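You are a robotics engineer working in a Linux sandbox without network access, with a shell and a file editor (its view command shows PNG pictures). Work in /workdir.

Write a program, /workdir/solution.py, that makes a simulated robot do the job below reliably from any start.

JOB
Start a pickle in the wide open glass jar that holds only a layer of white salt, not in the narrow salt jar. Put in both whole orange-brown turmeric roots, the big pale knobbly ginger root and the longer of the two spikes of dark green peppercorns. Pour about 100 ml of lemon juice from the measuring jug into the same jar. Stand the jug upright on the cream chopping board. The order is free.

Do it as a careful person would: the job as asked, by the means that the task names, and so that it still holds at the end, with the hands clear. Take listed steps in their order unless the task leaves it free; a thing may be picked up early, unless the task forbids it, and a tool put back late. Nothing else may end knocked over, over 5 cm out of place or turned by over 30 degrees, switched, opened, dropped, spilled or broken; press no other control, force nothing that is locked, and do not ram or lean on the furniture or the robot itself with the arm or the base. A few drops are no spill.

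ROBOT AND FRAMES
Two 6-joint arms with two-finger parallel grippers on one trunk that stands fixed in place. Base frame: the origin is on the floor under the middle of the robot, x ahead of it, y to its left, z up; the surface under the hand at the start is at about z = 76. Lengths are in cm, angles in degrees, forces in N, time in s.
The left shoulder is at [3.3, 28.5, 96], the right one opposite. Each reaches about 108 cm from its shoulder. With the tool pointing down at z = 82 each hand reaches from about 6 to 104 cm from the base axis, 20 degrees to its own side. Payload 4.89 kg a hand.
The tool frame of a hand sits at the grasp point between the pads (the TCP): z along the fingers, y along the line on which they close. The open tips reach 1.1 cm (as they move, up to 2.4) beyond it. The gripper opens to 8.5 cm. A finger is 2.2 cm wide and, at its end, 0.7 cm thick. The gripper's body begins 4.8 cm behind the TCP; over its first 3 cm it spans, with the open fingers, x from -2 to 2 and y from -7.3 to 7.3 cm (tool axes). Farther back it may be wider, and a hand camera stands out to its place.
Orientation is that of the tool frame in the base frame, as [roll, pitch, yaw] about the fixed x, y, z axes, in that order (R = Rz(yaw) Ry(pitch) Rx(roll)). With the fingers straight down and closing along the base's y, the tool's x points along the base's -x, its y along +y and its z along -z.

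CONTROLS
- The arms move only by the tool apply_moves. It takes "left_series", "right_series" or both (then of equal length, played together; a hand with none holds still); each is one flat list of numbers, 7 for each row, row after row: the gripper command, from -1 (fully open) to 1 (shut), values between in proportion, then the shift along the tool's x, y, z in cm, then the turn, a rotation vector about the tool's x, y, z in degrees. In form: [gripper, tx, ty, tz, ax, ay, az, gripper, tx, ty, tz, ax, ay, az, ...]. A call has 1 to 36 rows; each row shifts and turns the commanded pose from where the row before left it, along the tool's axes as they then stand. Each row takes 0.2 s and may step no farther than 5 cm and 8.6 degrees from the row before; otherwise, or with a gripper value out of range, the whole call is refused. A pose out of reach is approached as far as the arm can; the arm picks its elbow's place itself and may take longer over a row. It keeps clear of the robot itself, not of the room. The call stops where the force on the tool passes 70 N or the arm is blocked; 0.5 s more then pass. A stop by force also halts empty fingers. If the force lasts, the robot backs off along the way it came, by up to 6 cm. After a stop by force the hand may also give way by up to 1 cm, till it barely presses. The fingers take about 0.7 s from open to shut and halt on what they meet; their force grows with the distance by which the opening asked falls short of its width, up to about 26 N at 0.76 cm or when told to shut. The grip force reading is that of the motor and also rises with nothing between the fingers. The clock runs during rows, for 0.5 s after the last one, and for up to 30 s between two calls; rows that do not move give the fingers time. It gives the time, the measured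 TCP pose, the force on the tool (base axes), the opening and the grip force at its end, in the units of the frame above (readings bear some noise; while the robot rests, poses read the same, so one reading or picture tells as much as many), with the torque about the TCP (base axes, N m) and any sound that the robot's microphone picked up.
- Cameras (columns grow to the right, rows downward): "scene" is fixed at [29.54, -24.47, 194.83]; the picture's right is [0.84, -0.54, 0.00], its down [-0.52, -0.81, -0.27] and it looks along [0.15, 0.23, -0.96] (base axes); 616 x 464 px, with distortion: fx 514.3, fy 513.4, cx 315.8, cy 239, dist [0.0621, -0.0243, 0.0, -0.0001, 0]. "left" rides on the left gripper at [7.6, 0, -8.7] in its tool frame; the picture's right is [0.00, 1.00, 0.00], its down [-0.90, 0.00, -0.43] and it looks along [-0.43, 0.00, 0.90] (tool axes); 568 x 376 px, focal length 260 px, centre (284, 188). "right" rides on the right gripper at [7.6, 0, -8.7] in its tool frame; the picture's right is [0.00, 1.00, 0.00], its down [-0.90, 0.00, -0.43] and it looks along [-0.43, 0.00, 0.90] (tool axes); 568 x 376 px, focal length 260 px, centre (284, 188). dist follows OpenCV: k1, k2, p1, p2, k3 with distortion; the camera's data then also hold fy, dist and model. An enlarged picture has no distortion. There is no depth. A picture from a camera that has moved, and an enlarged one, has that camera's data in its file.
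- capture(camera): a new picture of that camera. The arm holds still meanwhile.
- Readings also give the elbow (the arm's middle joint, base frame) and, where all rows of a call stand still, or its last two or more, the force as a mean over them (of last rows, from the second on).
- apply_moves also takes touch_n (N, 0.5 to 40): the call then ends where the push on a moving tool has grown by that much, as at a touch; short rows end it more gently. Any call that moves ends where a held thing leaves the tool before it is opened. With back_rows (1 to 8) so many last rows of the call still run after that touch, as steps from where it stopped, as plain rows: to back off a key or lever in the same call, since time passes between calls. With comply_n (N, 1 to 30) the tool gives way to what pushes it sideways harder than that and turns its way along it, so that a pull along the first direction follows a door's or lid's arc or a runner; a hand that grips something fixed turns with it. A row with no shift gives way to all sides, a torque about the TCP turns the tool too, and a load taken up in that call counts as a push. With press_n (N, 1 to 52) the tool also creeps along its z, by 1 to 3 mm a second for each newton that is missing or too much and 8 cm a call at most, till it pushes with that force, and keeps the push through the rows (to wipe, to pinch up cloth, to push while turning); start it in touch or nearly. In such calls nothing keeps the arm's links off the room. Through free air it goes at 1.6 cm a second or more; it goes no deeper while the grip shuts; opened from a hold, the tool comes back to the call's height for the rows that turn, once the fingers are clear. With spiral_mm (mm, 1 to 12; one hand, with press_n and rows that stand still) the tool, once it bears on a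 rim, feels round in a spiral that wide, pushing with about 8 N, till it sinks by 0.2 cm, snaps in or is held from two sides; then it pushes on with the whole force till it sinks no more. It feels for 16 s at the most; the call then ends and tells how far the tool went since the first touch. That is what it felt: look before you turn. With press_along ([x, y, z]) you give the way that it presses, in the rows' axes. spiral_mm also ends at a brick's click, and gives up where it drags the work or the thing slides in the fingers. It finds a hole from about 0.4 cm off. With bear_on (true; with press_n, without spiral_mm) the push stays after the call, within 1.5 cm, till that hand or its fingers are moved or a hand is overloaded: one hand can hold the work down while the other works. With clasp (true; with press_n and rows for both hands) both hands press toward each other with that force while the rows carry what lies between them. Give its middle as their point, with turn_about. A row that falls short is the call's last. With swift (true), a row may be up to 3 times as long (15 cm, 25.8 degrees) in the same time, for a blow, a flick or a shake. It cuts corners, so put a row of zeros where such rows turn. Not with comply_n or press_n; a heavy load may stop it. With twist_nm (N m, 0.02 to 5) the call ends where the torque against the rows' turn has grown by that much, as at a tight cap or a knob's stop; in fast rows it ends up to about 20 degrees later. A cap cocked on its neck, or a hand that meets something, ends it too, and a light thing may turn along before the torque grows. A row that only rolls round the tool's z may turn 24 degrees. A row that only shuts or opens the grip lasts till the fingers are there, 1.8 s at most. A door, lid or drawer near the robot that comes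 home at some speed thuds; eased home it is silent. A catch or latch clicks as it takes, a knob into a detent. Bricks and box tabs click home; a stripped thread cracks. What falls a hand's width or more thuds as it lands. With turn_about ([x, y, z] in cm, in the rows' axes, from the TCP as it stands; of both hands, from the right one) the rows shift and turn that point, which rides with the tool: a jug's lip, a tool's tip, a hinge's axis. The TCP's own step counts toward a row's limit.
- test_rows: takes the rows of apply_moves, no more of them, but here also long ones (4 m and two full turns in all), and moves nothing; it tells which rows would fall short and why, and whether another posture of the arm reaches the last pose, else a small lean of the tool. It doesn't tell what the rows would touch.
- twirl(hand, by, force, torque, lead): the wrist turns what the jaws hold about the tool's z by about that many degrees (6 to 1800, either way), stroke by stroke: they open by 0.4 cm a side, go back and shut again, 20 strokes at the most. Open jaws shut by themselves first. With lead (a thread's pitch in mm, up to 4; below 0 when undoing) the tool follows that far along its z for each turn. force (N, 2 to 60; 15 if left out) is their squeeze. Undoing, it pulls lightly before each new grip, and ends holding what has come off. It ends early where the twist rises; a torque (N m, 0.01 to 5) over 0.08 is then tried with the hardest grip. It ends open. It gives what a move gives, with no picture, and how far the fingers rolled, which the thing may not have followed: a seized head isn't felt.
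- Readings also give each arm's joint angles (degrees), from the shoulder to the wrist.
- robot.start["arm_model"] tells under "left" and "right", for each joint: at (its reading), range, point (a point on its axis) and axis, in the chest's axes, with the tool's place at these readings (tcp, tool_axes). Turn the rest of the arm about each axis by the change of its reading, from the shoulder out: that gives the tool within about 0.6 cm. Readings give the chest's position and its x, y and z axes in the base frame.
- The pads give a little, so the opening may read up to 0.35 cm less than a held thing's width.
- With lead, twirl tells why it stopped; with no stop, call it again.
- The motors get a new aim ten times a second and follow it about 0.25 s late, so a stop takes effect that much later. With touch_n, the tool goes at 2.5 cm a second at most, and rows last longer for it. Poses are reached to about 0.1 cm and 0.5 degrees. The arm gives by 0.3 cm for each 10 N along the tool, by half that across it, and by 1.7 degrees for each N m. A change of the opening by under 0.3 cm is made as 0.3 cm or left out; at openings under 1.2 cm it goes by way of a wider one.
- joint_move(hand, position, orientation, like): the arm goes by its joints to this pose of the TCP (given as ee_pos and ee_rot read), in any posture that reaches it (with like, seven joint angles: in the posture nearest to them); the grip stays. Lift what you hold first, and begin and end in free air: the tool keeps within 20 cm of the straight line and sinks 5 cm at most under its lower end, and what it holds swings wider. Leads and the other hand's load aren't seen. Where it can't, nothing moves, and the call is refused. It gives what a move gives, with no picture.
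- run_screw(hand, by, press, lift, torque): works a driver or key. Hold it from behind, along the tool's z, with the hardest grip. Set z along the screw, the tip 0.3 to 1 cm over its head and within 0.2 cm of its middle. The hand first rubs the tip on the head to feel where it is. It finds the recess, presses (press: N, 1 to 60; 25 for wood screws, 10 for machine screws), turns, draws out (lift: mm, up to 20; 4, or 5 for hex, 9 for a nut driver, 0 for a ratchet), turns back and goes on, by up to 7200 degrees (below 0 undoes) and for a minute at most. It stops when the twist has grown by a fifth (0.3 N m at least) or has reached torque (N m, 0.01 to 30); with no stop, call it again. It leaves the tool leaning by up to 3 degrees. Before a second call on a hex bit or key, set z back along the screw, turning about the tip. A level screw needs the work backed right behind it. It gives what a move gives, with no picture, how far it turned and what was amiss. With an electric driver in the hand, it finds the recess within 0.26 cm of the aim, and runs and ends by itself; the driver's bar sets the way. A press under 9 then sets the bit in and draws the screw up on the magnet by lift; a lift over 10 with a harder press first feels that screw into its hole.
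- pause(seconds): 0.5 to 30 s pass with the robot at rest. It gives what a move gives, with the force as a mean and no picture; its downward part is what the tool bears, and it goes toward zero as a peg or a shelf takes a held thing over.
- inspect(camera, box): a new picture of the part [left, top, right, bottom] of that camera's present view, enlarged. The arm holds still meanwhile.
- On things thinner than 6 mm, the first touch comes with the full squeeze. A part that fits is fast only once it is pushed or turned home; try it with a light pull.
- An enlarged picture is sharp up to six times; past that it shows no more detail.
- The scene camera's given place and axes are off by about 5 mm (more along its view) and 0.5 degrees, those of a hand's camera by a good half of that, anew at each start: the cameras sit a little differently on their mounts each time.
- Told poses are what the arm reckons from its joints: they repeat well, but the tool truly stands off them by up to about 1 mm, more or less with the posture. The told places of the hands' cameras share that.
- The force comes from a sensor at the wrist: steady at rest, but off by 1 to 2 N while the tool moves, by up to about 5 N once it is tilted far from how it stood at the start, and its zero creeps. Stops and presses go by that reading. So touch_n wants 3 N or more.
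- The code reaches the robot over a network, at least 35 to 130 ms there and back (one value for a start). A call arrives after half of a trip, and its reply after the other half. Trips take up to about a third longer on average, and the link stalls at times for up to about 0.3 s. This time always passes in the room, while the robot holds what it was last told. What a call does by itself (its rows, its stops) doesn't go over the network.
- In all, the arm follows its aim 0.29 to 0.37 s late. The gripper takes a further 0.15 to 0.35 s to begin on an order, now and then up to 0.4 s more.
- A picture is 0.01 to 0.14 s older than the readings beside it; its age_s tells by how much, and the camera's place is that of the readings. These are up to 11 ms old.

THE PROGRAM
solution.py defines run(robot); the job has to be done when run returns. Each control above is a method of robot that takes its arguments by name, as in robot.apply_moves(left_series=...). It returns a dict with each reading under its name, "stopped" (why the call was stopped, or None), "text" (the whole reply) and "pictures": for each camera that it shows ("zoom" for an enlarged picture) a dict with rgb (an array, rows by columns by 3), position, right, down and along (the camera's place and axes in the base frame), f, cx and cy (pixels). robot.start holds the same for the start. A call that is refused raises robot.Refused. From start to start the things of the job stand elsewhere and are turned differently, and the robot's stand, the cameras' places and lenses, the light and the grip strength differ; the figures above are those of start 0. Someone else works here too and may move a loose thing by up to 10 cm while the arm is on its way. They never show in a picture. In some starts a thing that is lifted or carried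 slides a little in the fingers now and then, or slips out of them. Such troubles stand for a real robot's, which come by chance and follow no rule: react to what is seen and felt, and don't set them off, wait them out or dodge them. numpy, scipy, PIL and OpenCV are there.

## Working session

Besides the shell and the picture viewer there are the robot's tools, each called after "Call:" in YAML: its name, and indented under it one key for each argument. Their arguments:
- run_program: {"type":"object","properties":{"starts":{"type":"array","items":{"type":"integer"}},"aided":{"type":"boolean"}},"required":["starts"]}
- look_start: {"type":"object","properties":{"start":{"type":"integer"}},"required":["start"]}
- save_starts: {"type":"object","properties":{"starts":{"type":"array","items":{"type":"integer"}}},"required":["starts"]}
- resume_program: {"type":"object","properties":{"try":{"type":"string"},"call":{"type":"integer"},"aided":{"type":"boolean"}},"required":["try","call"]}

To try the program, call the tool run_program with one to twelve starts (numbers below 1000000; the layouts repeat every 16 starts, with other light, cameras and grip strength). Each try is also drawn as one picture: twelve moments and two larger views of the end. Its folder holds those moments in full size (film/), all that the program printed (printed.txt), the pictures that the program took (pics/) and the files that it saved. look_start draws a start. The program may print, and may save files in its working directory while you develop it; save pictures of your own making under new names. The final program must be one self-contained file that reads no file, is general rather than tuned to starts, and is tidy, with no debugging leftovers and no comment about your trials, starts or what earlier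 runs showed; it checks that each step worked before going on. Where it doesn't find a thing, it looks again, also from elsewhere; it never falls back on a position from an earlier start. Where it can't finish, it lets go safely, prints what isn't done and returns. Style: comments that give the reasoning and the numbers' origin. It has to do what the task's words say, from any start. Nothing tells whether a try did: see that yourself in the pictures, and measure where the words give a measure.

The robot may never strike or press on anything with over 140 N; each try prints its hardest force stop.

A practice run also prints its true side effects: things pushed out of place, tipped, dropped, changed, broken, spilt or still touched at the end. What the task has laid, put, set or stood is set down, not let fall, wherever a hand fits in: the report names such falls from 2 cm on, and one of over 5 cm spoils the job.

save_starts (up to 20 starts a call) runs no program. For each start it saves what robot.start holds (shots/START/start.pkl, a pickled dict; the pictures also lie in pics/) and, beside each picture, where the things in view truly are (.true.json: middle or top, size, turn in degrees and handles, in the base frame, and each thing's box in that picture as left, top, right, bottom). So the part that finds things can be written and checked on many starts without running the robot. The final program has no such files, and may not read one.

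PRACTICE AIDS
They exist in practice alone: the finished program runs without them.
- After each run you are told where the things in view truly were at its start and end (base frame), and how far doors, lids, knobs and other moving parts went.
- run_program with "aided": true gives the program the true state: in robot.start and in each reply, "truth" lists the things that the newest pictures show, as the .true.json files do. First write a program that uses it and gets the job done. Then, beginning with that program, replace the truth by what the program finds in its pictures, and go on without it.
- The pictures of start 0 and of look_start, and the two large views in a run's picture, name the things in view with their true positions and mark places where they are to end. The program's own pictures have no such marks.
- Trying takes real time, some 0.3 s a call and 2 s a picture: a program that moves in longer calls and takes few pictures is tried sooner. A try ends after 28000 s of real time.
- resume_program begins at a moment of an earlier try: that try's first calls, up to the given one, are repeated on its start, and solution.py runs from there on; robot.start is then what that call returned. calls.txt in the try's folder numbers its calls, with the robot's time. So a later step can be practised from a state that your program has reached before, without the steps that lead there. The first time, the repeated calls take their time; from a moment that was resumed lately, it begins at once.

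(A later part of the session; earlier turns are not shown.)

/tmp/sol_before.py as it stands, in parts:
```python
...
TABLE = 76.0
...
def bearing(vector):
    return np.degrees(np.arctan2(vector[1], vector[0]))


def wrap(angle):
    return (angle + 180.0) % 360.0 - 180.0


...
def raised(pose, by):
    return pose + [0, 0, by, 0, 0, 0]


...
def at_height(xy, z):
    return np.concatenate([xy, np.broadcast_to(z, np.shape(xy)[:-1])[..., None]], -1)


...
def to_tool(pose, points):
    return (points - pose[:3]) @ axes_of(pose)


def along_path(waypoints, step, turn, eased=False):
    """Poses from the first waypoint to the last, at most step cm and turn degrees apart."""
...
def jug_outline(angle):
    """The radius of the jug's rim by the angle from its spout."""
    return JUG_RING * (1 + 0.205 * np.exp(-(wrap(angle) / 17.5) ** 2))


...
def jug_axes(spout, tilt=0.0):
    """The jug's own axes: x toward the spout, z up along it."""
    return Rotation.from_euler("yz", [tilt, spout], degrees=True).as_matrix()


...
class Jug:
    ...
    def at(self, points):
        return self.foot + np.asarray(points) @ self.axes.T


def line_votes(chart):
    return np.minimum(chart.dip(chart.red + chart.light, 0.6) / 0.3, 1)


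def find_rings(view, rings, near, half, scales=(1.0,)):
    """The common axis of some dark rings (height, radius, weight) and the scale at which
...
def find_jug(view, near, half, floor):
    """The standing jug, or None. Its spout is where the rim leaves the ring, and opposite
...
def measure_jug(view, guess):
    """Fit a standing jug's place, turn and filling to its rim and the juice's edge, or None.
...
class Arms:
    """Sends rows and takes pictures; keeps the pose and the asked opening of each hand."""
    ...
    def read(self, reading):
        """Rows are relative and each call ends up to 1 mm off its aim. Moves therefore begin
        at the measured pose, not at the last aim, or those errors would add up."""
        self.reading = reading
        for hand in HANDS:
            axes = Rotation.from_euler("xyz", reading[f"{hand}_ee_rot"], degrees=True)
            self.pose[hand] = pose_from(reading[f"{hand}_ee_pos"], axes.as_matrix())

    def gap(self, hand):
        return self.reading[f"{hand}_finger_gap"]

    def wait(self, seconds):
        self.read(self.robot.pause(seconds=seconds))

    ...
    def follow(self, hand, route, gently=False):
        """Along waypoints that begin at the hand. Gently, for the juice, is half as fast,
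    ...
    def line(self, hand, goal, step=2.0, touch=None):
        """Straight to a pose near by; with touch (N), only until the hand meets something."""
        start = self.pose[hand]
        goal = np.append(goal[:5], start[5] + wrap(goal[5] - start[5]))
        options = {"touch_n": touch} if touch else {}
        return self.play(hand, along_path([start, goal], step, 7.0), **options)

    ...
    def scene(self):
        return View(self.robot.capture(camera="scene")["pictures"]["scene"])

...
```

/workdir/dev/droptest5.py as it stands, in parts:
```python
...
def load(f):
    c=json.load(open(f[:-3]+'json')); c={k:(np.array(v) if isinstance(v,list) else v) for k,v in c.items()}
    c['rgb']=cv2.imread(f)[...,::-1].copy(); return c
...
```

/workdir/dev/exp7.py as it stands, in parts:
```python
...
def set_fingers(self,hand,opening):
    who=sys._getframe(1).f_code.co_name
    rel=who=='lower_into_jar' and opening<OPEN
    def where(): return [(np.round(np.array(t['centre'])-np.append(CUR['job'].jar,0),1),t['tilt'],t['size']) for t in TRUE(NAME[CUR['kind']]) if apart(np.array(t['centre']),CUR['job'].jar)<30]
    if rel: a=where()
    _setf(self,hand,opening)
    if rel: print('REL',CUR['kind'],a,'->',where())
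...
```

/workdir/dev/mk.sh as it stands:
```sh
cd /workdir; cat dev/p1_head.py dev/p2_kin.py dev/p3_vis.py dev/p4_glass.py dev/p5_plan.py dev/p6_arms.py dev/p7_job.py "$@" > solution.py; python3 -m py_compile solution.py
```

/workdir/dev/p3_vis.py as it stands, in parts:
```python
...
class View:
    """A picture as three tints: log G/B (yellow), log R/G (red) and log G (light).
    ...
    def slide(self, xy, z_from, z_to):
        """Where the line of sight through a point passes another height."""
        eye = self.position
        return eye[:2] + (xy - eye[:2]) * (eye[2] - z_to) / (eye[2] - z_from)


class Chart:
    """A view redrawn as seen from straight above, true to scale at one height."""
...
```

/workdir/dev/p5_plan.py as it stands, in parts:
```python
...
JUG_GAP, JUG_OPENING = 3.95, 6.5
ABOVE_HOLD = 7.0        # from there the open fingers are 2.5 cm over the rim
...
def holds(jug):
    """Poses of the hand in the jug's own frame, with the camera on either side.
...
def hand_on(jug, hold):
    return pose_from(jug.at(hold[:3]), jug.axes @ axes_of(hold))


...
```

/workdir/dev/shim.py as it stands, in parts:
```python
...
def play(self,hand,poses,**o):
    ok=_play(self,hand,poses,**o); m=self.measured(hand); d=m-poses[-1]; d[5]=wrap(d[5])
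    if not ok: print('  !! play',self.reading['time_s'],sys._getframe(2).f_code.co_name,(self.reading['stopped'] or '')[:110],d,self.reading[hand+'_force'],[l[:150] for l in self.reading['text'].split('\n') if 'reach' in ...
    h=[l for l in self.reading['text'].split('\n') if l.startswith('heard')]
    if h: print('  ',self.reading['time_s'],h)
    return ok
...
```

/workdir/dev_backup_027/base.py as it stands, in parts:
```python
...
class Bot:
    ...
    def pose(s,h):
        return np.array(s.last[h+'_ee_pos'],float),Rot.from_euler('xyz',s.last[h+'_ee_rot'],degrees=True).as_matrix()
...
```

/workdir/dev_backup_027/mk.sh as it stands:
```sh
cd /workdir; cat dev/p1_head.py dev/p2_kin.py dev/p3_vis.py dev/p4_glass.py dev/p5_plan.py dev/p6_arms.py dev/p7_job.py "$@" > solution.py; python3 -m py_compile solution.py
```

Call:
resume_program:
  try: "041_start139"
  call: 127
  aided: true

```text
start 139: the program ran to its end; ended at 263 s after 4 calls; force stops 0; side effects: jug is still touched; picture: runs/044_start139/film.png
truly, at the start (base frame, cm): turmeric root middle [42.6, 19.4, 76.8], turned 169.0 degrees; wide jar middle [65.5, 26.5, 83.6], turned -104.0 degrees; turmeric root middle [44.5, -11.0, 76.8], turned 47.0 degrees; ginger root middle [49.7, -27.8, 77.4], turned 171.0 degrees; green pepper spike middle [78.4, -7.2, 77.4], turned 138.0 degrees; measuring jug middle [41.1, 7.9, 81.8], turned -161.0 degrees; chopping board top [79.8, -7.8, 76.8], turned 88.0 degrees
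truly, at the end (base frame, cm): turmeric root middle [69.4, 27.7, 79.1], turned -23.0 degrees; wide jar middle [65.5, 26.5, 83.6], turned -104.0 degrees; turmeric root middle [64.3, 29.1, 78.2], turned -7.0 degrees; ginger root middle [65.5, 26.8, 78.2], turned 6.0 degrees; green pepper spike middle [65.9, 29.5, 82.0], turned -114.0 degrees; measuring jug middle [60.6, 32.4, 100.0], turned -15.0 degrees; chopping board top [79.8, -7.8, 76.8], turned 88.0 degrees; lighter button middle [81.2, 23.1, 76.6], slid to -0.0 (shut 0.0, open 0.4); lighter middle [80.6, 20.1, 76.6], turned 68.0 degrees; lemon middle [85.5, 45.5, 78.3], turned 95.0 degrees; gold lid middle [82.9, 9.8, 76.5], turned 110.0 degrees; lemon middle [92.5, 47.0, 78.3], turned 75.0 degrees; red lid middle [91.3, 13.7, 78.4], turned 98.0 degrees; garlic bulb middle [95.4, 20.3, 77.2], turned -163.0 degrees; garlic bulb middle [97.9, 22.9, 77.1], turned -166.0 degrees; net bag middle [97.3, 20.9, 76.9]
truly, parts that move: lighter button slides from 0 (shut) to 4 (open) mm: -0 at the start, -0 to -0 on the way, -0 at the end
time_s: 262.1
left_ee_pos: [65.54, 32.53, 103.81]
left_ee_rot: [176.5, -0.1, -90.1]
left_force: [-0.3, 0.3, -4.4]
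left_wrist_torque: [-0.04, -0.28, 0.01]
left_finger_gap: 3.81
left_grip_force: 36.9
left_joint angles: [-3.7, 16.3, 0.0, 85.8, 98.6, 90.1, 86.2]
left_elbow: [18.0, 42.1, 136.8]
right_ee_pos: [36.04, -61.97, 118.05]
right_ee_rot: [-179.9, 0.3, -179.8]
right_force: [0.4, 0.2, -0.1]
right_wrist_torque: [-0.02, 0.06, 0.02]
right_finger_gap: 8.51
right_grip_force: 0.1
right_joint angles: [-55.6, -21.2, 0.0, 101.5, 80.7, 89.8, -55.8]
right_elbow: [-2.11, -28.91, 135.61]
left joints allow a turn about the tool's z of: [260.0, -80.0]
chest position: [0.02, 0.01, 96.0]
chest axes: [[1.0, 0.0, -0.0001], [0.0, 1.0, 0.0], [0.0001, 0.0, 1.0]]
pose [ 65.54  32.53 103.81  -3.5   -0.09  89.9 ] gap 3.81 (array([0.13, 4.7 , 4.1 ]), array([ 1.72, -1.36,  3.14]), 0, [60.6, 32.4, 100.0])
pose [ 65.53  32.53 103.77  -3.5   -0.09  89.9 ] gap 3.81 (array([0.13, 4.69, 4.06]), array([ 1.72, -1.36,  3.1 ]), 0, [60.6, 32.4, 100.0])
```

Call:
resume_program:
  try: "041_start139"
  call: 127
  aided: false

```text
start 139: the program ran to its end; ended at 263 s after 4 calls; force stops 0; side effects: jug is still touched; picture: runs/045_start139/film.png
truly, at the start (base frame, cm): turmeric root middle [42.6, 19.4, 76.8], turned 169.0 degrees; wide jar middle [65.5, 26.5, 83.6], turned -104.0 degrees; turmeric root middle [44.5, -11.0, 76.8], turned 47.0 degrees; ginger root middle [49.7, -27.8, 77.4], turned 171.0 degrees; green pepper spike middle [78.4, -7.2, 77.4], turned 138.0 degrees; measuring jug middle [41.1, 7.9, 81.8], turned -161.0 degrees; chopping board top [79.8, -7.8, 76.8], turned 88.0 degrees
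truly, at the end (base frame, cm): turmeric root middle [69.4, 27.7, 79.1], turned -23.0 degrees; wide jar middle [65.5, 26.5, 83.6], turned -104.0 degrees; turmeric root middle [64.3, 29.1, 78.2], turned -7.0 degrees; ginger root middle [65.5, 26.8, 78.2], turned 6.0 degrees; green pepper spike middle [65.9, 29.5, 82.0], turned -114.0 degrees; measuring jug middle [60.6, 32.3, 100.6], turned -11.0 degrees; chopping board top [79.8, -7.8, 76.8], turned 88.0 degrees; lighter button middle [81.2, 23.1, 76.6], slid to -0.0 (shut 0.0, open 0.4); lighter middle [80.6, 20.1, 76.6], turned 68.0 degrees; lemon middle [85.5, 45.5, 78.3], turned 95.0 degrees; gold lid middle [82.9, 9.8, 76.5], turned 110.0 degrees; lemon middle [92.5, 47.0, 78.3], turned 75.0 degrees; red lid middle [91.3, 13.7, 78.4], turned 98.0 degrees; garlic bulb middle [95.4, 20.3, 77.2], turned -163.0 degrees; garlic bulb middle [97.9, 22.9, 77.1], turned -166.0 degrees; net bag middle [97.3, 20.9, 76.9]
truly, parts that move: lighter button slides from 0 (shut) to 4 (open) mm: -0 at the start, -0 to -0 on the way, -0 at the end
time_s: 262.1
left_ee_pos: [65.53, 32.55, 103.81]
left_ee_rot: [176.5, 0.2, -90.1]
left_force: [-0.3, 0.1, -4.5]
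left_wrist_torque: [-0.02, -0.27, 0.0]
left_finger_gap: 3.87
left_grip_force: 40.4
left_joint angles: [-3.6, 16.3, 0.0, 85.8, 98.7, 90.4, 86.3]
left_elbow: [18.0, 42.1, 136.8]
right_ee_pos: [36.03, -61.97, 118.06]
right_ee_rot: [-179.8, 0.3, -179.8]
right_force: [0.4, 0.1, 0.1]
right_wrist_torque: [0.0, 0.07, 0.03]
right_finger_gap: 8.51
right_grip_force: 0.1
right_joint angles: [-55.6, -21.2, 0.0, 101.5, 80.7, 89.8, -55.8]
right_elbow: [-2.11, -28.91, 135.61]
left joints allow a turn about the tool's z of: [260.0, -80.0]
chest position: [0.02, 0.01, 96.0]
chest axes: [[1.0, 0.0, -0.0001], [0.0, 1.0, 0.0], [0.0001, 0.0, 1.0]]
pose [ 65.53  32.55 103.81  -3.5    0.21  89.91] gap 3.87 []
pose [ 65.52  32.54 103.82  -3.5    0.21  89.91] gap 3.87 []
```

Call:
resume_program:
  try: "041_start139"
  call: 128
  aided: false

```text
start 139: the program ran to its end; ended at 268 s after 4 calls; force stops 0; side effects: jug is still touched; picture: runs/046_start139/film.png
truly, at the start (base frame, cm): turmeric root middle [42.6, 19.4, 76.8], turned 169.0 degrees; wide jar middle [65.5, 26.5, 83.6], turned -104.0 degrees; turmeric root middle [44.5, -11.0, 76.8], turned 47.0 degrees; ginger root middle [49.7, -27.8, 77.4], turned 171.0 degrees; green pepper spike middle [78.4, -7.2, 77.4], turned 138.0 degrees; measuring jug middle [41.1, 7.9, 81.8], turned -161.0 degrees; chopping board top [79.8, -7.8, 76.8], turned 88.0 degrees
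truly, at the end (base frame, cm): turmeric root middle [69.4, 27.7, 79.1], turned -23.0 degrees; wide jar middle [65.5, 26.5, 83.6], turned -104.0 degrees; turmeric root middle [64.3, 29.1, 78.2], turned -7.0 degrees; ginger root middle [65.4, 26.8, 78.2], turned 6.0 degrees; green pepper spike middle [65.9, 29.5, 82.0], turned -114.0 degrees; measuring jug middle [51.0, 18.8, 99.9], turned -100.0 degrees; chopping board top [79.8, -7.8, 76.8], turned 88.0 degrees; green pepper spike middle [64.5, -2.2, 76.5], turned 90.0 degrees; lighter middle [80.6, 20.1, 76.6], turned 68.0 degrees; gold lid middle [82.9, 9.8, 76.5], turned 110.0 degrees
time_s: 266.9
left_ee_pos: [51.25, 13.93, 103.29]
left_ee_rot: [178.5, 0.3, -178.9]
left_force: [0.2, 0.7, -4.2]
left_wrist_torque: [-0.33, 0.04, 0.0]
left_finger_gap: 3.87
left_grip_force: 40.4
left_joint angles: [18.0, 5.5, 0.0, 100.4, 105.8, 91.6, 19.1]
left_elbow: [9.7, 40.1, 138.3]
right_ee_pos: [36.03, -61.98, 118.06]
right_ee_rot: [-179.9, 0.3, -179.8]
right_force: [0.4, -0.1, 0.4]
right_wrist_torque: [0.01, 0.06, 0.02]
right_finger_gap: 8.51
right_grip_force: 0.1
right_joint angles: [-55.6, -21.2, 0.0, 101.5, 80.7, 89.8, -55.8]
right_elbow: [-2.11, -28.91, 135.61]
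left joints allow a turn about the tool's z of: [190.0, -150.0]
chest position: [0.02, 0.01, 96.0]
chest axes: [[1.0, 0.0, -0.0001], [0.0, 1.0, 0.0], [0.0001, 0.0, 1.0]]
pose [ 51.25  13.93 103.29   0.27   1.51   1.1 ] gap 3.87 []
pose [ 51.25  13.94 103.29   0.27   1.51   1.1 ] gap 3.87 []
```

```bash
cd /workdir; cat > dev/exp9.py <<'EOF'

def run(robot):
    arms=Arms(robot); hand='left'; arms.opening[hand]=0
    p0=arms.pose[hand].copy(); last=None
    def state():
        r=arms.reading
        t=[t for t in r.get('truth',[]) if t['name']=='measuring jug']; p=arms.pose[hand]
        return np.array([arms.gap(hand),r['left_grip_force'],r['left_force'][2],*(to_tool(p,np.array(t[0]['centre'])) if t else [0,0,0]),t[0]['tilt'] if t else 0])
    a=p0+[8,-5,12,0,0,0]; b=p0+[20,-15,12,0,0,40]
    arms.play(hand,along_path([p0,a],2.4,6,True))
    for k in range(16):
        path=along_path([arms.pose[hand],b if k%2==0 else a],2.0,6,True)
        for i in range(0,len(path)-1,36):
            ok=arms.play(hand,np.array([arms.pose[hand],*path[i+1:i+37]])); s=state()
            if last is None or abs(s[5]-last[5])>0.12 or not ok: print(arms.reading['time_s'],k,s,arms.reading['stopped'] or '')
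            last=s
            if not ok:
                print(arms.reading['text'][:900])
                for j in range(3): arms.wait(0.5); print(state())
                return
    print('end',arms.reading['time_s'],last)
EOF
sh dev/mk.sh dev/shim.py dev/exp9.py
```

```text
(no output)
```

Call:
resume_program:
  try: "041_start139"
  call: 125
  aided: true

```text
start 139: the program ran to its end; ended at 287 s after 13 calls; force stops 0; side effects: jug was dropped, not set down; picture: runs/047_start139/film.png
truly, at the start (base frame, cm): turmeric root middle [42.6, 19.4, 76.8], turned 169.0 degrees; wide jar middle [65.5, 26.5, 83.6], turned -104.0 degrees; turmeric root middle [44.5, -11.0, 76.8], turned 47.0 degrees; ginger root middle [49.7, -27.8, 77.4], turned 171.0 degrees; green pepper spike middle [78.4, -7.2, 77.4], turned 138.0 degrees; measuring jug middle [41.1, 7.9, 81.8], turned -161.0 degrees; chopping board top [79.8, -7.8, 76.8], turned 88.0 degrees
truly, at the end (base frame, cm): turmeric root middle [69.4, 27.7, 79.1], turned -23.0 degrees; wide jar middle [65.5, 26.5, 83.6], turned -104.0 degrees; turmeric root middle [64.3, 29.1, 78.2], turned -7.0 degrees; ginger root middle [65.5, 26.8, 78.2], turned 6.0 degrees; green pepper spike middle [65.9, 29.5, 82.0], turned -114.0 degrees; measuring jug middle [50.6, -3.7, 81.8], turned 170.0 degrees; chopping board top [79.8, -7.8, 76.8], turned 88.0 degrees; green pepper spike middle [64.5, -2.2, 76.5], turned 90.0 degrees; chopping board middle [81.3, -7.8, 76.4], turned 88.0 degrees; orange lid middle [68.0, -39.0, 88.9], turned 90.0 degrees; small pickle jar middle [68.0, -39.0, 82.9], turned 90.0 degrees; gold lid middle [82.9, 9.8, 76.5], turned 110.0 degrees
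258.8 0 [ 3.68 39.4  -4.1   0.16  4.68  4.03  1.  ] 
  !! play 283.9 <module> stopped in row 8 (left hand): the held thing left the tool; the commanded pose is now the measured one [ -5.25   4.38   0.07  -0.15   0.05 -17.67] [0.1, 0.2, -0.3] []
   283.9 ['heard: thud']
283.9 8 [ 0.   32.7  -0.3   2.11 -0.23 18.33  0.  ] stopped in row 8 (left hand): the held thing left the tool; the commanded pose is now the measured one
time_s: 283.9
left_ee_pos: [51.53, -5.36, 100.15]
left_ee_rot: [177.0, 1.1, 141.9]
left_force: [0.1, 0.2, -0.3]
left_wrist_torque: [-0.04, 0.02, -0.01]
left_finger_gap: 0.0
left_grip_force: 32.7
left_joint angles: [35.5, 22.7, 0.0, 83.7, 107.7, 93.0, -2.6]
left_elbow: [18.99, 31.91, 135.2]
right_ee_pos: [36.04, -62.01, 118.04]
right_ee_rot: [-179.9, 0.3, -179.8]
right_force: [-0.2, -0.1, -1.0]
right_wrist_torque: [0.03, -0.03, 0.03]
right_finger_gap: 8.51
right_grip_force: 0.1
right_joint angles: [-55.6, -21.2, 0.0, 101.5, 80.7, 89.8, -55.8]
right_elbow: [-2.11, -28.91, 135.61]
left joints allow a turn about the tool's z of: [170.0, -170.0]
chest position: [0.03, 0.0, 96.0]
chest axes: [[1.0, 0.0, -0.0002], [0.0, 1.0, 0.0001], [0.0002, -0.0001, 1.0]]
heard: thud
stopped in row 8 (left hand): the held thing left the tool; the commanded pose is now the measured one
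[ 0.   32.8  -0.3   2.09 -0.24 18.34  0.  ]
[ 0.   32.9  -0.1   2.09 -0.24 18.34  0.  ]
[ 0.   32.8  -0.2   2.09 -0.24 18.34  0.  ]
```

```bash
cd /workdir; cat > dev/exp9.py <<'EOF'

def run(robot):
    arms=Arms(robot); hand='left'; arms.opening[hand]=0
    p0=arms.pose[hand].copy(); last=None
    def state():
        r=arms.reading
        t=[t for t in r.get('truth',[]) if t['name']=='measuring jug']; p=arms.pose[hand]
        return np.array([arms.gap(hand),r['left_grip_force'],r['left_force'][2],*(to_tool(p,np.array(t[0]['centre'])) if t else [0,0,0]),*(to_tool(p,np.array(t[0]['handles'][0])) if t else [0,0,0]),t[0]['tilt'] if t else 0])
    a=p0+[8,-5,12,0,0,0]; b=p0+[20,-15,12,0,0,40]
    for k in range(16):
        path=along_path([arms.pose[hand],b if k%2==1 else a],2.0,6,True)
        for i in range(0,len(path)-1,4):
            ok=arms.play(hand,np.array([arms.pose[hand],*path[i+1:i+5]])); s=state()
            if last is None or abs(s[5]-last[5])>0.15 or abs(s[0]-last[0])>0.03 or not ok: print(arms.reading['time_s'],k,s,arms.reading['stopped'] or '')
            last=s
            if not ok:
                for j in range(1): arms.wait(0.5); print(state())
                return
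    print('end',arms.reading['time_s'],last)
EOF
sh dev/mk.sh dev/shim.py dev/exp9.py
```

```text
(no output)
```

Call:
resume_program:
  try: "041_start139"
  call: 125
  aided: true

```text
start 139: the program ran to its end; ended at 337 s after 64 calls; force stops 0; side effects: jug is still touched; picture: runs/048_start139/film.png
truly, at the start (base frame, cm): turmeric root middle [42.6, 19.4, 76.8], turned 169.0 degrees; wide jar middle [65.5, 26.5, 83.6], turned -104.0 degrees; turmeric root middle [44.5, -11.0, 76.8], turned 47.0 degrees; ginger root middle [49.7, -27.8, 77.4], turned 171.0 degrees; green pepper spike middle [78.4, -7.2, 77.4], turned 138.0 degrees; measuring jug middle [41.1, 7.9, 81.8], turned -161.0 degrees; chopping board top [79.8, -7.8, 76.8], turned 88.0 degrees
truly, at the end (base frame, cm): turmeric root middle [69.4, 27.7, 79.1], turned -23.0 degrees; wide jar middle [65.5, 26.5, 83.6], turned -104.0 degrees; turmeric root middle [64.3, 29.1, 78.2], turned -7.0 degrees; ginger root middle [65.5, 26.8, 78.2], turned 6.0 degrees; green pepper spike middle [65.9, 29.5, 82.0], turned -114.0 degrees; measuring jug middle [58.4, -5.1, 96.4], turned -124.0 degrees; chopping board top [79.8, -7.8, 76.8], turned 88.0 degrees; green pepper spike middle [64.5, -2.2, 76.5], turned 90.0 degrees; orange lid middle [68.0, -39.0, 88.9], turned 90.0 degrees; chopping board middle [81.3, -7.8, 76.4], turned 88.0 degrees; small pickle jar middle [68.0, -39.0, 82.9], turned 90.0 degrees; gold lid middle [82.9, 9.8, 76.5], turned 110.0 degrees; salt jar middle [84.4, -35.1, 82.1], turned 90.0 degrees; lighter middle [80.6, 20.1, 76.6], turned 68.0 degrees
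253.1 0 [ 3.87 39.9  -4.3   0.18  4.8   3.53  1.32 -1.42  2.68  1.  ] 
315.0 11 [ 3.84 37.5  -3.9   0.19  4.72  3.98  1.66 -1.39  2.94  2.  ] 
end 337.1 [ 3.84 37.1  -4.    0.21  4.73  3.94  1.65 -1.32  2.92  2.  ]
```

Call:
resume_program:
  try: "041_start139"
  call: 125
  aided: true

```text
start 139: the program ran to its end; ended at 321 s after 52 calls; force stops 0; side effects: spilled 21 ml or g; jug was dropped, not set down; something was spilt; picture: runs/049_start139/film.png
truly, at the start (base frame, cm): turmeric root middle [42.6, 19.4, 76.8], turned 169.0 degrees; wide jar middle [65.5, 26.5, 83.6], turned -104.0 degrees; turmeric root middle [44.5, -11.0, 76.8], turned 47.0 degrees; ginger root middle [49.7, -27.8, 77.4], turned 171.0 degrees; green pepper spike middle [78.4, -7.2, 77.4], turned 138.0 degrees; measuring jug middle [41.1, 7.9, 81.8], turned -161.0 degrees; chopping board top [79.8, -7.8, 76.8], turned 88.0 degrees
truly, at the end (base frame, cm): turmeric root middle [69.4, 27.7, 79.1], turned -23.0 degrees; wide jar middle [65.5, 26.5, 83.6], turned -104.0 degrees; turmeric root middle [64.3, 29.1, 78.2], turned -7.0 degrees; ginger root middle [65.5, 26.8, 78.2], turned 6.0 degrees; green pepper spike middle [65.9, 29.5, 82.0], turned -114.0 degrees; measuring jug middle [44.7, 2.4, 81.8], turned 153.0 degrees; chopping board top [79.8, -7.8, 76.8], turned 88.0 degrees; green pepper spike middle [64.5, -2.2, 76.5], turned 90.0 degrees; chopping board middle [81.3, -7.8, 76.4], turned 88.0 degrees
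253.1 0 [ 3.87 39.9  -4.2   0.16  4.73  3.49  1.34 -1.35  2.74  1.  ] 
281.2 5 [ 3.87 39.   -4.3   0.23  4.69  3.96  1.45 -1.43  2.89  2.  ] 
  !! play 320.3 <module> stopped in row 4 (left hand): the held thing left the tool; the commanded pose is now the measured one [ 0.05 -0.01  0.05 -0.    0.   -0.4 ] [0.0, 0.3, -0.3] []
   320.3 ['heard: thud']
320.3 12 [ 2.85  0.   -0.3   2.11 -0.18 18.35  7.4  -3.56 17.55  0.  ] stopped in row 4 (left hand): the held thing left the tool; the commanded pose is now the measured one
[ 0.   32.9   0.1   2.12 -0.18 18.35  7.42 -3.57 17.55  0.  ]
```

Call:
resume_program:
  try: "041_start139"
  call: 125
  aided: true

```text
start 139: the program ran to its end; ended at 325 s after 54 calls; force stops 0; side effects: spilled 14 ml or g; jug was dropped, not set down; something was spilt; picture: runs/050_start139/film.png
truly, at the start (base frame, cm): turmeric root middle [42.6, 19.4, 76.8], turned 169.0 degrees; wide jar middle [65.5, 26.5, 83.6], turned -104.0 degrees; turmeric root middle [44.5, -11.0, 76.8], turned 47.0 degrees; ginger root middle [49.7, -27.8, 77.4], turned 171.0 degrees; green pepper spike middle [78.4, -7.2, 77.4], turned 138.0 degrees; measuring jug middle [41.1, 7.9, 81.8], turned -161.0 degrees; chopping board top [79.8, -7.8, 76.8], turned 88.0 degrees
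truly, at the end (base frame, cm): turmeric root middle [69.4, 27.7, 79.1], turned -23.0 degrees; wide jar middle [65.5, 26.5, 83.6], turned -104.0 degrees; turmeric root middle [64.3, 29.1, 78.2], turned -7.0 degrees; ginger root middle [65.5, 26.8, 78.2], turned 6.0 degrees; green pepper spike middle [65.9, 29.5, 82.0], turned -114.0 degrees; measuring jug middle [51.1, 1.0, 81.8], turned -173.0 degrees; chopping board top [79.8, -7.8, 76.8], turned 88.0 degrees; green pepper spike middle [64.5, -2.2, 76.5], turned 90.0 degrees; chopping board middle [81.3, -7.8, 76.4], turned 88.0 degrees; orange lid middle [68.0, -39.0, 88.9], turned 90.0 degrees; gold lid middle [82.9, 9.8, 76.5], turned 110.0 degrees
253.1 0 [ 3.87 39.9  -4.2   0.16  4.73  3.49  1.34 -1.35  2.74  1.  ] 
297.4 8 [ 3.84 38.6  -4.1   0.2   4.67  3.97  1.62 -1.39  2.99  0.  ] 
  !! play 323.9 <module> stopped in row 4 (left hand): the held thing left the tool; the commanded pose is now the measured one [ 0.01  0.04  0.07 -0.17  0.07 -0.17] [0.3, 0.1, 0.2] []
   323.9 ['heard: thud']
323.9 13 [ 0.   17.2   0.2   0.03  3.69 18.55  3.22 -1.75 17.6   0.  ] stopped in row 4 (left hand): the held thing left the tool; the commanded pose is now the measured one
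[ 0.   32.6   0.2   0.    3.7  18.55  3.2  -1.74 17.61  0.  ]
```

```bash
cd /workdir; cat > dev/exp9.py <<'EOF'

def run(robot):
    arms=Arms(robot); hand='left'; arms.opening[hand]=0
    p0=arms.pose[hand].copy(); last=None
    def state():
        r=arms.reading
        t=[t for t in r.get('truth',[]) if t['name']=='measuring jug']; p=arms.pose[hand]
        return np.array([arms.gap(hand),r['left_grip_force'],r['left_force'][2],*(to_tool(p,np.array(t[0]['centre'])) if t else [0,0,0]),*(to_tool(p,np.array(t[0]['handles'][0])) if t else [0,0,0]),t[0]['tilt'] if t else 0])
    a=p0+[8,-5,4,0,0,0]; b=p0+[20,-15,4,0,0,40]
    def grab():
        t=[t for t in arms.reading['truth'] if t['name']=='measuring jug'][0]
        if t['tilt']>3: return False
        c=np.array(t['centre']); h=np.array(t['handles'][0])
        jug=Jug(at_height(c[:2],TABLE),jug_axes(bearing(c-h)),4.9)
        gs=[hand_on(jug,hold) for hold in holds(jug)]
        g=min(gs,key=lambda g:abs(wrap(g[5]-arms.pose[hand][5])))
        arms.opening[hand]=JUG_OPENING
        arms.line(hand,raised(g,7)); arms.line(hand,g,1.0); arms.set_fingers(hand,0); arms.follow(hand,[g,raised(g,3)],True)
        print(arms.reading['time_s'],'regrab',state()); return True
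    Arms.play=_play
    for k in range(70):
        path=along_path([arms.pose[hand],b if k%2==1 else a],2.0,6,True)
        ok=arms.play(hand,path); s=state()
        if last is None or abs(s[5]-last[5])>0.15 or abs(s[0]-last[0])>0.03 or not ok: print(arms.reading['time_s'],k,s,(arms.reading['stopped'] or '')[:18])
        last=s
        if not ok:
            arms.set_fingers(hand,JUG_OPENING); arms.line(hand,raised(arms.pose[hand],5)); arms.wait(1); arms.read(robot.capture(camera='scene'))
            if not grab(): return
            last=state()
    print('end',arms.reading['time_s'],last)
EOF
sh dev/mk.sh dev/shim.py dev/exp9.py
```

```text
(no output)
```

Call:
resume_program:
  try: "041_start139"
  call: 125
  aided: true

```text
start 139: the program crashed; ended at 298 s after 17 calls; force stops 0; side effects: spilled 4 ml or g; something was spilt; picture: runs/051_start139/film.png
truly, at the start (base frame, cm): turmeric root middle [42.6, 19.4, 76.8], turned 169.0 degrees; wide jar middle [65.5, 26.5, 83.6], turned -104.0 degrees; turmeric root middle [44.5, -11.0, 76.8], turned 47.0 degrees; ginger root middle [49.7, -27.8, 77.4], turned 171.0 degrees; green pepper spike middle [78.4, -7.2, 77.4], turned 138.0 degrees; measuring jug middle [41.1, 7.9, 81.8], turned -161.0 degrees; chopping board top [79.8, -7.8, 76.8], turned 88.0 degrees
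truly, at the end (base frame, cm): turmeric root middle [69.4, 27.7, 79.1], turned -23.0 degrees; wide jar middle [65.5, 26.5, 83.6], turned -104.0 degrees; turmeric root middle [64.3, 29.1, 78.2], turned -7.0 degrees; ginger root middle [65.5, 26.8, 78.2], turned 6.0 degrees; green pepper spike middle [65.9, 29.5, 82.0], turned -114.0 degrees; measuring jug middle [52.1, -1.4, 81.8], turned -165.0 degrees; chopping board top [79.8, -7.8, 76.8], turned 88.0 degrees; green pepper spike middle [64.5, -2.2, 76.5], turned 90.0 degrees; chopping board middle [81.3, -7.8, 76.4], turned 88.0 degrees; orange lid middle [68.0, -39.0, 88.9], turned 90.0 degrees; gold lid middle [82.9, 9.8, 76.5], turned 110.0 degrees; small pickle jar middle [68.0, -39.0, 82.9], turned 90.0 degrees; lighter middle [80.6, 20.1, 76.6], turned 68.0 degrees
254.5 0 [ 3.87 39.9  -4.6   0.22  4.73  3.52  1.31 -1.4   2.67  1.  ] 
264.3 3 [ 3.87 39.7  -4.2   0.24  4.72  3.86  1.39 -1.46  2.85  3.  ] 
293.1 12 [ 1.02  2.2  -0.2  -1.53  3.13 10.53  1.16 -2.55  9.58  0.  ] stopped in row 9 (
Traceback (most recent call last):
  File "solution.py", line 1726, in run
    arms.set_fingers(hand,JUG_OPENING); arms.line(hand,raised(arms.pose[hand],5)); arms.wait(1); arms.read(robot.capture(camera='scene'))
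                                                                                                 ~~~~~~~~~^^^^^^^^^^^^^^^^^^^^^^^^^^^^^^^
  File "solution.py", line 984, in read
    axes = Rotation.from_euler("xyz", reading[f"{hand}_ee_rot"], degrees=True)
                                      ~~~~~~~^^^^^^^^^^^^^^^^^^
KeyError: 'left_ee_rot'
```

Call:
resume_program:
  try: "041_start139"
  call: 125
  aided: true

```text
start 139: the program crashed; ended at 298 s after 17 calls; force stops 0; side effects: jug was dropped, not set down; picture: runs/052_start139/film.png
truly, at the start (base frame, cm): turmeric root middle [42.6, 19.4, 76.8], turned 169.0 degrees; wide jar middle [65.5, 26.5, 83.6], turned -104.0 degrees; turmeric root middle [44.5, -11.0, 76.8], turned 47.0 degrees; ginger root middle [49.7, -27.8, 77.4], turned 171.0 degrees; green pepper spike middle [78.4, -7.2, 77.4], turned 138.0 degrees; measuring jug middle [41.1, 7.9, 81.8], turned -161.0 degrees; chopping board top [79.8, -7.8, 76.8], turned 88.0 degrees
truly, at the end (base frame, cm): turmeric root middle [69.4, 27.7, 79.1], turned -23.0 degrees; wide jar middle [65.5, 26.5, 83.6], turned -104.0 degrees; turmeric root middle [64.3, 29.1, 78.2], turned -7.0 degrees; ginger root middle [65.4, 26.8, 78.1], turned 6.0 degrees; green pepper spike middle [65.9, 29.5, 82.0], turned -114.0 degrees; measuring jug middle [54.7, -3.0, 81.8], turned -164.0 degrees; chopping board top [79.8, -7.8, 76.8], turned 88.0 degrees; green pepper spike middle [64.5, -2.2, 76.5], turned 90.0 degrees; chopping board middle [81.3, -7.8, 76.4], turned 88.0 degrees; orange lid middle [68.0, -39.0, 88.9], turned 90.0 degrees; gold lid middle [82.9, 9.8, 76.5], turned 110.0 degrees; small pickle jar middle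 [68.0, -39.0, 82.9], turned 90.0 degrees; lighter middle [80.6, 20.1, 76.6], turned 68.0 degrees
254.5 0 [ 3.87 40.   -4.2   0.16  4.79  3.5   1.39 -1.38  2.65  1.  ] 
264.3 3 [ 3.87 40.   -4.3   0.23  4.68  3.76  1.32 -1.45  2.66  3.  ] 
271.6 5 [ 3.68 41.   -4.2   0.19  4.69  4.02  1.93 -1.39  3.09  1.  ] 
293.7 12 [ 0.   32.7  -0.4  -2.89  3.51 10.54  0.29 -1.92  9.59  0.  ] stopped in row 8 (
Traceback (most recent call last):
  File "solution.py", line 1726, in run
    arms.set_fingers(hand,JUG_OPENING); arms.line(hand,raised(arms.pose[hand],5)); arms.wait(1); arms.read(robot.capture(camera='scene'))
                                                                                                 ~~~~~~~~~^^^^^^^^^^^^^^^^^^^^^^^^^^^^^^^
  File "solution.py", line 984, in read
    axes = Rotation.from_euler("xyz", reading[f"{hand}_ee_rot"], degrees=True)
                                      ~~~~~~~^^^^^^^^^^^^^^^^^^
KeyError: 'left_ee_rot'
```

```bash
cd /workdir; ls runs/042_start139/pics runs/044_start139/pics runs/048_start139/pics | head -40; python3 - <<'EOF'
import cv2,glob,numpy as np
ims=[]
for d in ('042','044'):
    f=sorted(glob.glob(f'runs/{d}_start139/pics/*_left.png'))[-1]; im=cv2.imread(f)[130:376,130:480]; im=cv2.resize(im,None,fx=2.3,fy=2.3,interpolation=cv2.INTER_CUBIC); ims.append(np.clip(im*1.3,0,255).astype(np.uint8))
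cv2.imwrite('dev/m.png',np.hstack(ims))
EOF
```

```text
runs/042_start139/pics:
154_left.json
154_left.png
156_left.json
156_left.png
157_scene.json
157_scene.png

runs/044_start139/pics:
158_left.json
158_left.png
160_left.json
160_left.png
161_scene.json
161_scene.pngls: cannot access 'runs/048_start139/pics': No such file or directory
```

View /workdir/dev/m.png

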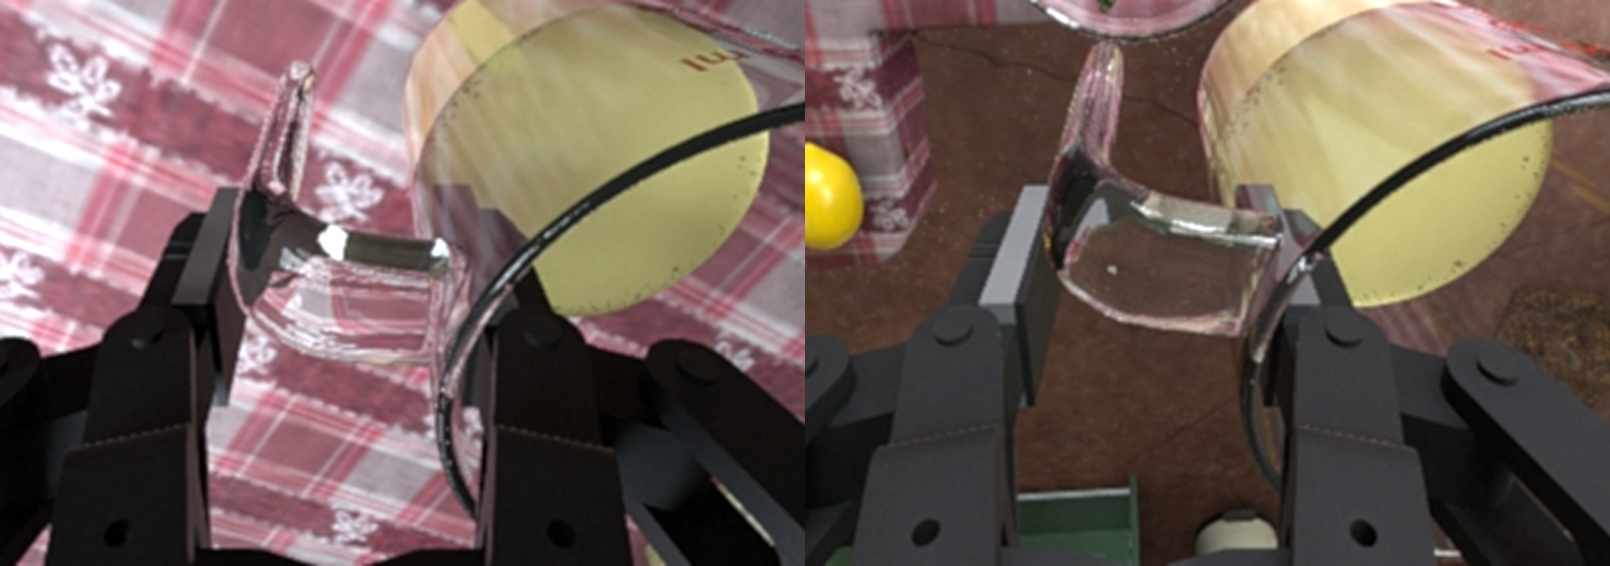

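```bash
cd /workdir; cat > dev/exp9.py <<'EOF'

def run(robot):
    arms=Arms(robot); hand='left'; Arms.play=_play
    top=arms.pose[hand].copy(); g0=raised(top,-ABOVE_HOLD)
    def state():
        r=arms.reading
        t=[t for t in r.get('truth',[]) if t['name']=='measuring jug']; p=arms.pose[hand]
        return np.array([arms.gap(hand),r['left_grip_force'],r['left_force'][2],*(to_tool(p,np.array(t[0]['centre'])) if t else [0,0,0]),*(to_tool(p,np.array(t[0]['handles'][0])) if t else [0,0,0]),t[0]['tilt'] if t else 0])
    arms.opening[hand]=JUG_OPENING
    for dz in (0,-0.5,-1.0,-1.4,0.5,1.0,1.5,2.0,2.5):
        g=raised(g0,dz)
        ok=arms.line(hand,g,0.5,touch=5); z=arms.pose[hand][2]-g0[2]
        arms.set_fingers(hand,0); s0=state()
        arms.follow(hand,[g,raised(g,1.5)],True); s1=state()
        robot.capture(camera=hand)
        print(dz,ok,round(z,2),s0[:3],s1)
        arms.line(hand,raised(g,-1),0.15,touch=4)
        for o in (JUG_GAP+0.35,JUG_GAP+0.8,JUG_OPENING): arms.set_fingers(hand,o)
        arms.line(hand,raised(g0,3))
EOF
sh dev/mk.sh dev/shim.py dev/exp9.py
```

```text
(no output)
```

Call:
resume_program:
  try: "041_start139"
  call: 122
  aided: true

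```text
start 139: the program ran to its end; ended at 383 s after 81 calls; force stops 0; side effects: none; picture: runs/053_start139/film.png
truly, at the start (base frame, cm): turmeric root middle [42.6, 19.4, 76.8], turned 169.0 degrees; wide jar middle [65.5, 26.5, 83.6], turned -104.0 degrees; turmeric root middle [44.5, -11.0, 76.8], turned 47.0 degrees; ginger root middle [49.7, -27.8, 77.4], turned 171.0 degrees; green pepper spike middle [78.4, -7.2, 77.4], turned 138.0 degrees; measuring jug middle [41.1, 7.9, 81.8], turned -161.0 degrees; chopping board top [79.8, -7.8, 76.8], turned 88.0 degrees
truly, at the end (base frame, cm): turmeric root middle [69.4, 27.7, 79.1], turned -23.0 degrees; wide jar middle [65.5, 26.5, 83.6], turned -104.0 degrees; turmeric root middle [64.3, 29.1, 78.2], turned -7.0 degrees; ginger root middle [65.5, 26.8, 78.2], turned 6.0 degrees; green pepper spike middle [65.9, 29.5, 82.0], turned -114.0 degrees; measuring jug middle [41.3, 8.0, 81.8], turned -161.0 degrees; chopping board top [79.8, -7.8, 76.8], turned 88.0 degrees; green pepper spike middle [64.5, -2.2, 76.5], turned 90.0 degrees
0 True -0.06 [ 3.87 39.5   2.7 ] [ 3.87 39.7  -4.2   0.21  4.7   3.57  1.44 -1.36  2.7   0.  ]
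-0.5 True -0.59 [ 3.9 40.4  0. ] [ 3.9  40.3  -4.8   0.16  4.76  3.02  1.33 -1.44  2.12  1.  ]
-1.0 True -1.05 [ 3.97 40.2   0.  ] [ 3.97 39.3  -4.2   0.18  4.75  2.49  1.41 -1.45  1.71  2.  ]
-1.4 True -1.38 [ 4.03 40.1   2.8 ] [ 4.03 40.   -4.3   0.1   4.71  2.19  1.36 -1.46  1.5   2.  ]
0.5 True 0.47 [ 3.87 40.4   0.4 ] [ 3.87 40.   -4.4   0.14  4.74  4.1   1.5  -1.36  3.21  0.  ]
1.0 True 0.96 [ 3.84 40.7   0.3 ] [ 3.84 41.2  -4.2   0.18  4.67  4.66  1.41 -1.38  3.64  0.  ]
1.5 True 1.49 [ 3.84 40.7   0.3 ] [ 3.84 40.1  -4.4   0.19  4.8   5.01  1.5  -1.31  4.13  0.  ]
2.0 True 2.0 [ 3.84 40.5   0.3 ] [ 3.84 40.8  -4.7   0.2   4.68  5.61  1.44 -1.38  4.63  0.  ]
2.5 True 2.49 [ 3.78 40.    0.  ] [ 3.71 38.9  -4.3   0.2   4.74  6.05  1.42 -1.33  5.26  2.  ]
```

```bash
cd /workdir; cat > dev/replay139.py <<'EOF'
import sys,glob,json,cv2,numpy as np
np.set_printoptions(precision=2,suppress=True,linewidth=200,legacy='1.25')
sys.path.insert(0,'/workdir/dev'); import final_040 as S
def view(d,i):
    f=glob.glob(f'{d}/pics/{i:03d}_*.png')[0]; c=json.load(open(f[:-3]+'json'))
    c={k:(np.array(v,float) if isinstance(v,list) else v) for k,v in c.items()}; c['rgb']=cv2.imread(f)[...,::-1].copy()
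    return S.View(c)
d='runs/041_start139'
for i in (141,144):
    v=view(d,i); j=S.find_jug(v,np.array([41.,8]),12,S.TABLE)
    print(i,v.position,'down',S.bearing(v.camera['down']),'foot',j.foot,'spout',S.bearing(j.axes[:,0]),j.level)
v=view(d,148); k=S.measure_jug(v,j); print(k.foot,S.bearing(k.axes[:,0]),S.bearing(v.camera['right']))
EOF
python3 dev/replay139.py; python3 - <<'EOF'
import glob,json
fs=sorted(glob.glob('/workdir/shots/*/pics/000_scene.true.json')+glob.glob('/workdir/shots/*/*scene.true.json'))[:3]
for f in fs:
    t=json.load(open(f)); t=t if isinstance(t,list) else list(t.values())[0]
    print(f,[x for x in t if x['name']=='measuring jug'])
EOF
```

```text
141 [ 49.51  11.01 110.27] down -159.90768220713127 foot [42.45  8.68 76.  ] spout 29.711543286267062 5.2765377394237944
144 [ 49.33  10.91 110.22] down -160.20064609309455 foot [42.48  8.68 76.  ] spout 29.650567845280666 5.281062354571504
[41.84  8.63 76.  ] 17.90365267481859 29.510650318560014Traceback (most recent call last):
  File "<stdin>", line 5, in <module>
TypeError: 'float' object is not iterable
```

```bash
cd /workdir; cat >> dev/replay139.py <<'EOF'
from itertools import product
v=view(d,141); floor=S.TABLE
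found=S.find_rings(v,[(floor+S.JUG_RIM,S.JUG_RING,1.0)],np.array([41.,8]),12); centre=found[0]; print('ring',centre)
chart=S.Chart(v,floor+S.JUG_RIM,centre,10,0.07); votes=cv2.GaussianBlur(S.line_votes(chart),(0,0),1.5)
shifts=np.array(list(product(np.arange(-0.3,0.35,0.1),repeat=2)))
bend=np.array([[-7.6,y,S.JUG_RIM-1.3] for y in np.linspace(-0.8,0.8,8)])
model=np.concatenate([S.jug_outline(S.AROUND)[:,None]*S.OUTWARD+S.JUG_RIM*S.UP,bend])
for spout in range(0,44,4):
    points=S.Jug(S.at_height(centre,floor),S.jug_axes(spout)).at(model)
    seen_at=v.slide(points[:,:2],points[:,2:],floor+S.JUG_RIM)+shifts[:,None]
    cells=np.round((seen_at-chart.xy[0,0])/chart.cell).astype(int)
    vv=votes[tuple(np.clip(cells,0,len(votes)-1).T)]; sc=vv.sum(0); k=sc.argmax()
    m=S.measure_jug(v,S.Jug(S.at_height(centre+shifts[k],floor),S.jug_axes(spout)))
    print(spout,round(sc.max(),1),shifts[k],'bend',vv[-8:,k].sum().round(1),m and (m.foot,S.bearing(m.axes[:,0]).round(1)))
im=cv2.cvtColor((votes*255).astype(np.uint8),cv2.COLOR_GRAY2BGR); im=cv2.resize(im,None,fx=3,fy=3,interpolation=cv2.INTER_CUBIC)
for sp,col,c in ((19,(0,255,0),centre),(29.7,(0,0,255),j.foot[:2])):
    points=S.Jug(S.at_height(c,floor),S.jug_axes(sp)).at(model); seen_at=v.slide(points[:,:2],points[:,2:],floor+S.JUG_RIM)
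    for p in (seen_at-chart.xy[0,0])/chart.cell: cv2.circle(im,(int(p[1]*3+1),int(p[0]*3+1)),2,col,-1)
z=cv2.imread(glob.glob(f'{d}/pics/141_*.png')[0]); h,w=z.shape[:2]; z=cv2.resize(z[int(.1*h):,int(.25*w):int(.75*w)],None,fx=im.shape[0]/(.9*h),fy=im.shape[0]/(.9*h))
z=cv2.resize(z,(z.shape[1],im.shape[0]))
cv2.imwrite('dev/m.png',np.hstack([im,z]))
EOF
python3 dev/replay139.py
```

```text
141 [ 49.51  11.01 110.27] down -159.90768220713127 foot [42.45  8.68 76.  ] spout 29.711543286267062 5.2765377394237944
144 [ 49.33  10.91 110.22] down -160.20064609309455 foot [42.48  8.68 76.  ] spout 29.650567845280666 5.281062354571504
[41.84  8.63 76.  ] 17.90365267481859 29.510650318560014
ring [42.44  8.67]
0 59.5 [0. 0.] bend 0.5 (array([42.45,  8.68, 76.  ]), 5.8)
4 60.8 [0. 0.] bend 0.5 (array([42.44,  8.68, 76.  ]), 6.6)
8 63.3 [0. 0.] bend 1.9 (array([42.44,  8.68, 76.  ]), 6.4)
12 64.8 [0. 0.] bend 3.6 (array([42.45,  8.68, 76.  ]), 6.0)
16 67.1 [0. 0.] bend 5.1 (array([42.46,  8.68, 76.  ]), 17.9)
20 67.9 [0. 0.] bend 5.3 (array([42.46,  8.68, 76.  ]), 17.8)
24 67.3 [0. 0.] bend 4.5 (array([42.45,  8.68, 76.  ]), 29.4)
28 68.0 [0. 0.] bend 4.1 (array([42.45,  8.68, 76.  ]), 29.7)
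32 64.6 [0. 0.] bend 2.2 (array([42.45,  8.68, 76.  ]), 29.7)
36 62.2 [0. 0.] bend 2.2 (array([42.45,  8.68, 76.  ]), 29.7)
40 59.2 [0. 0.] bend 1.4 (array([42.45,  8.68, 76.  ]), 29.7)
```

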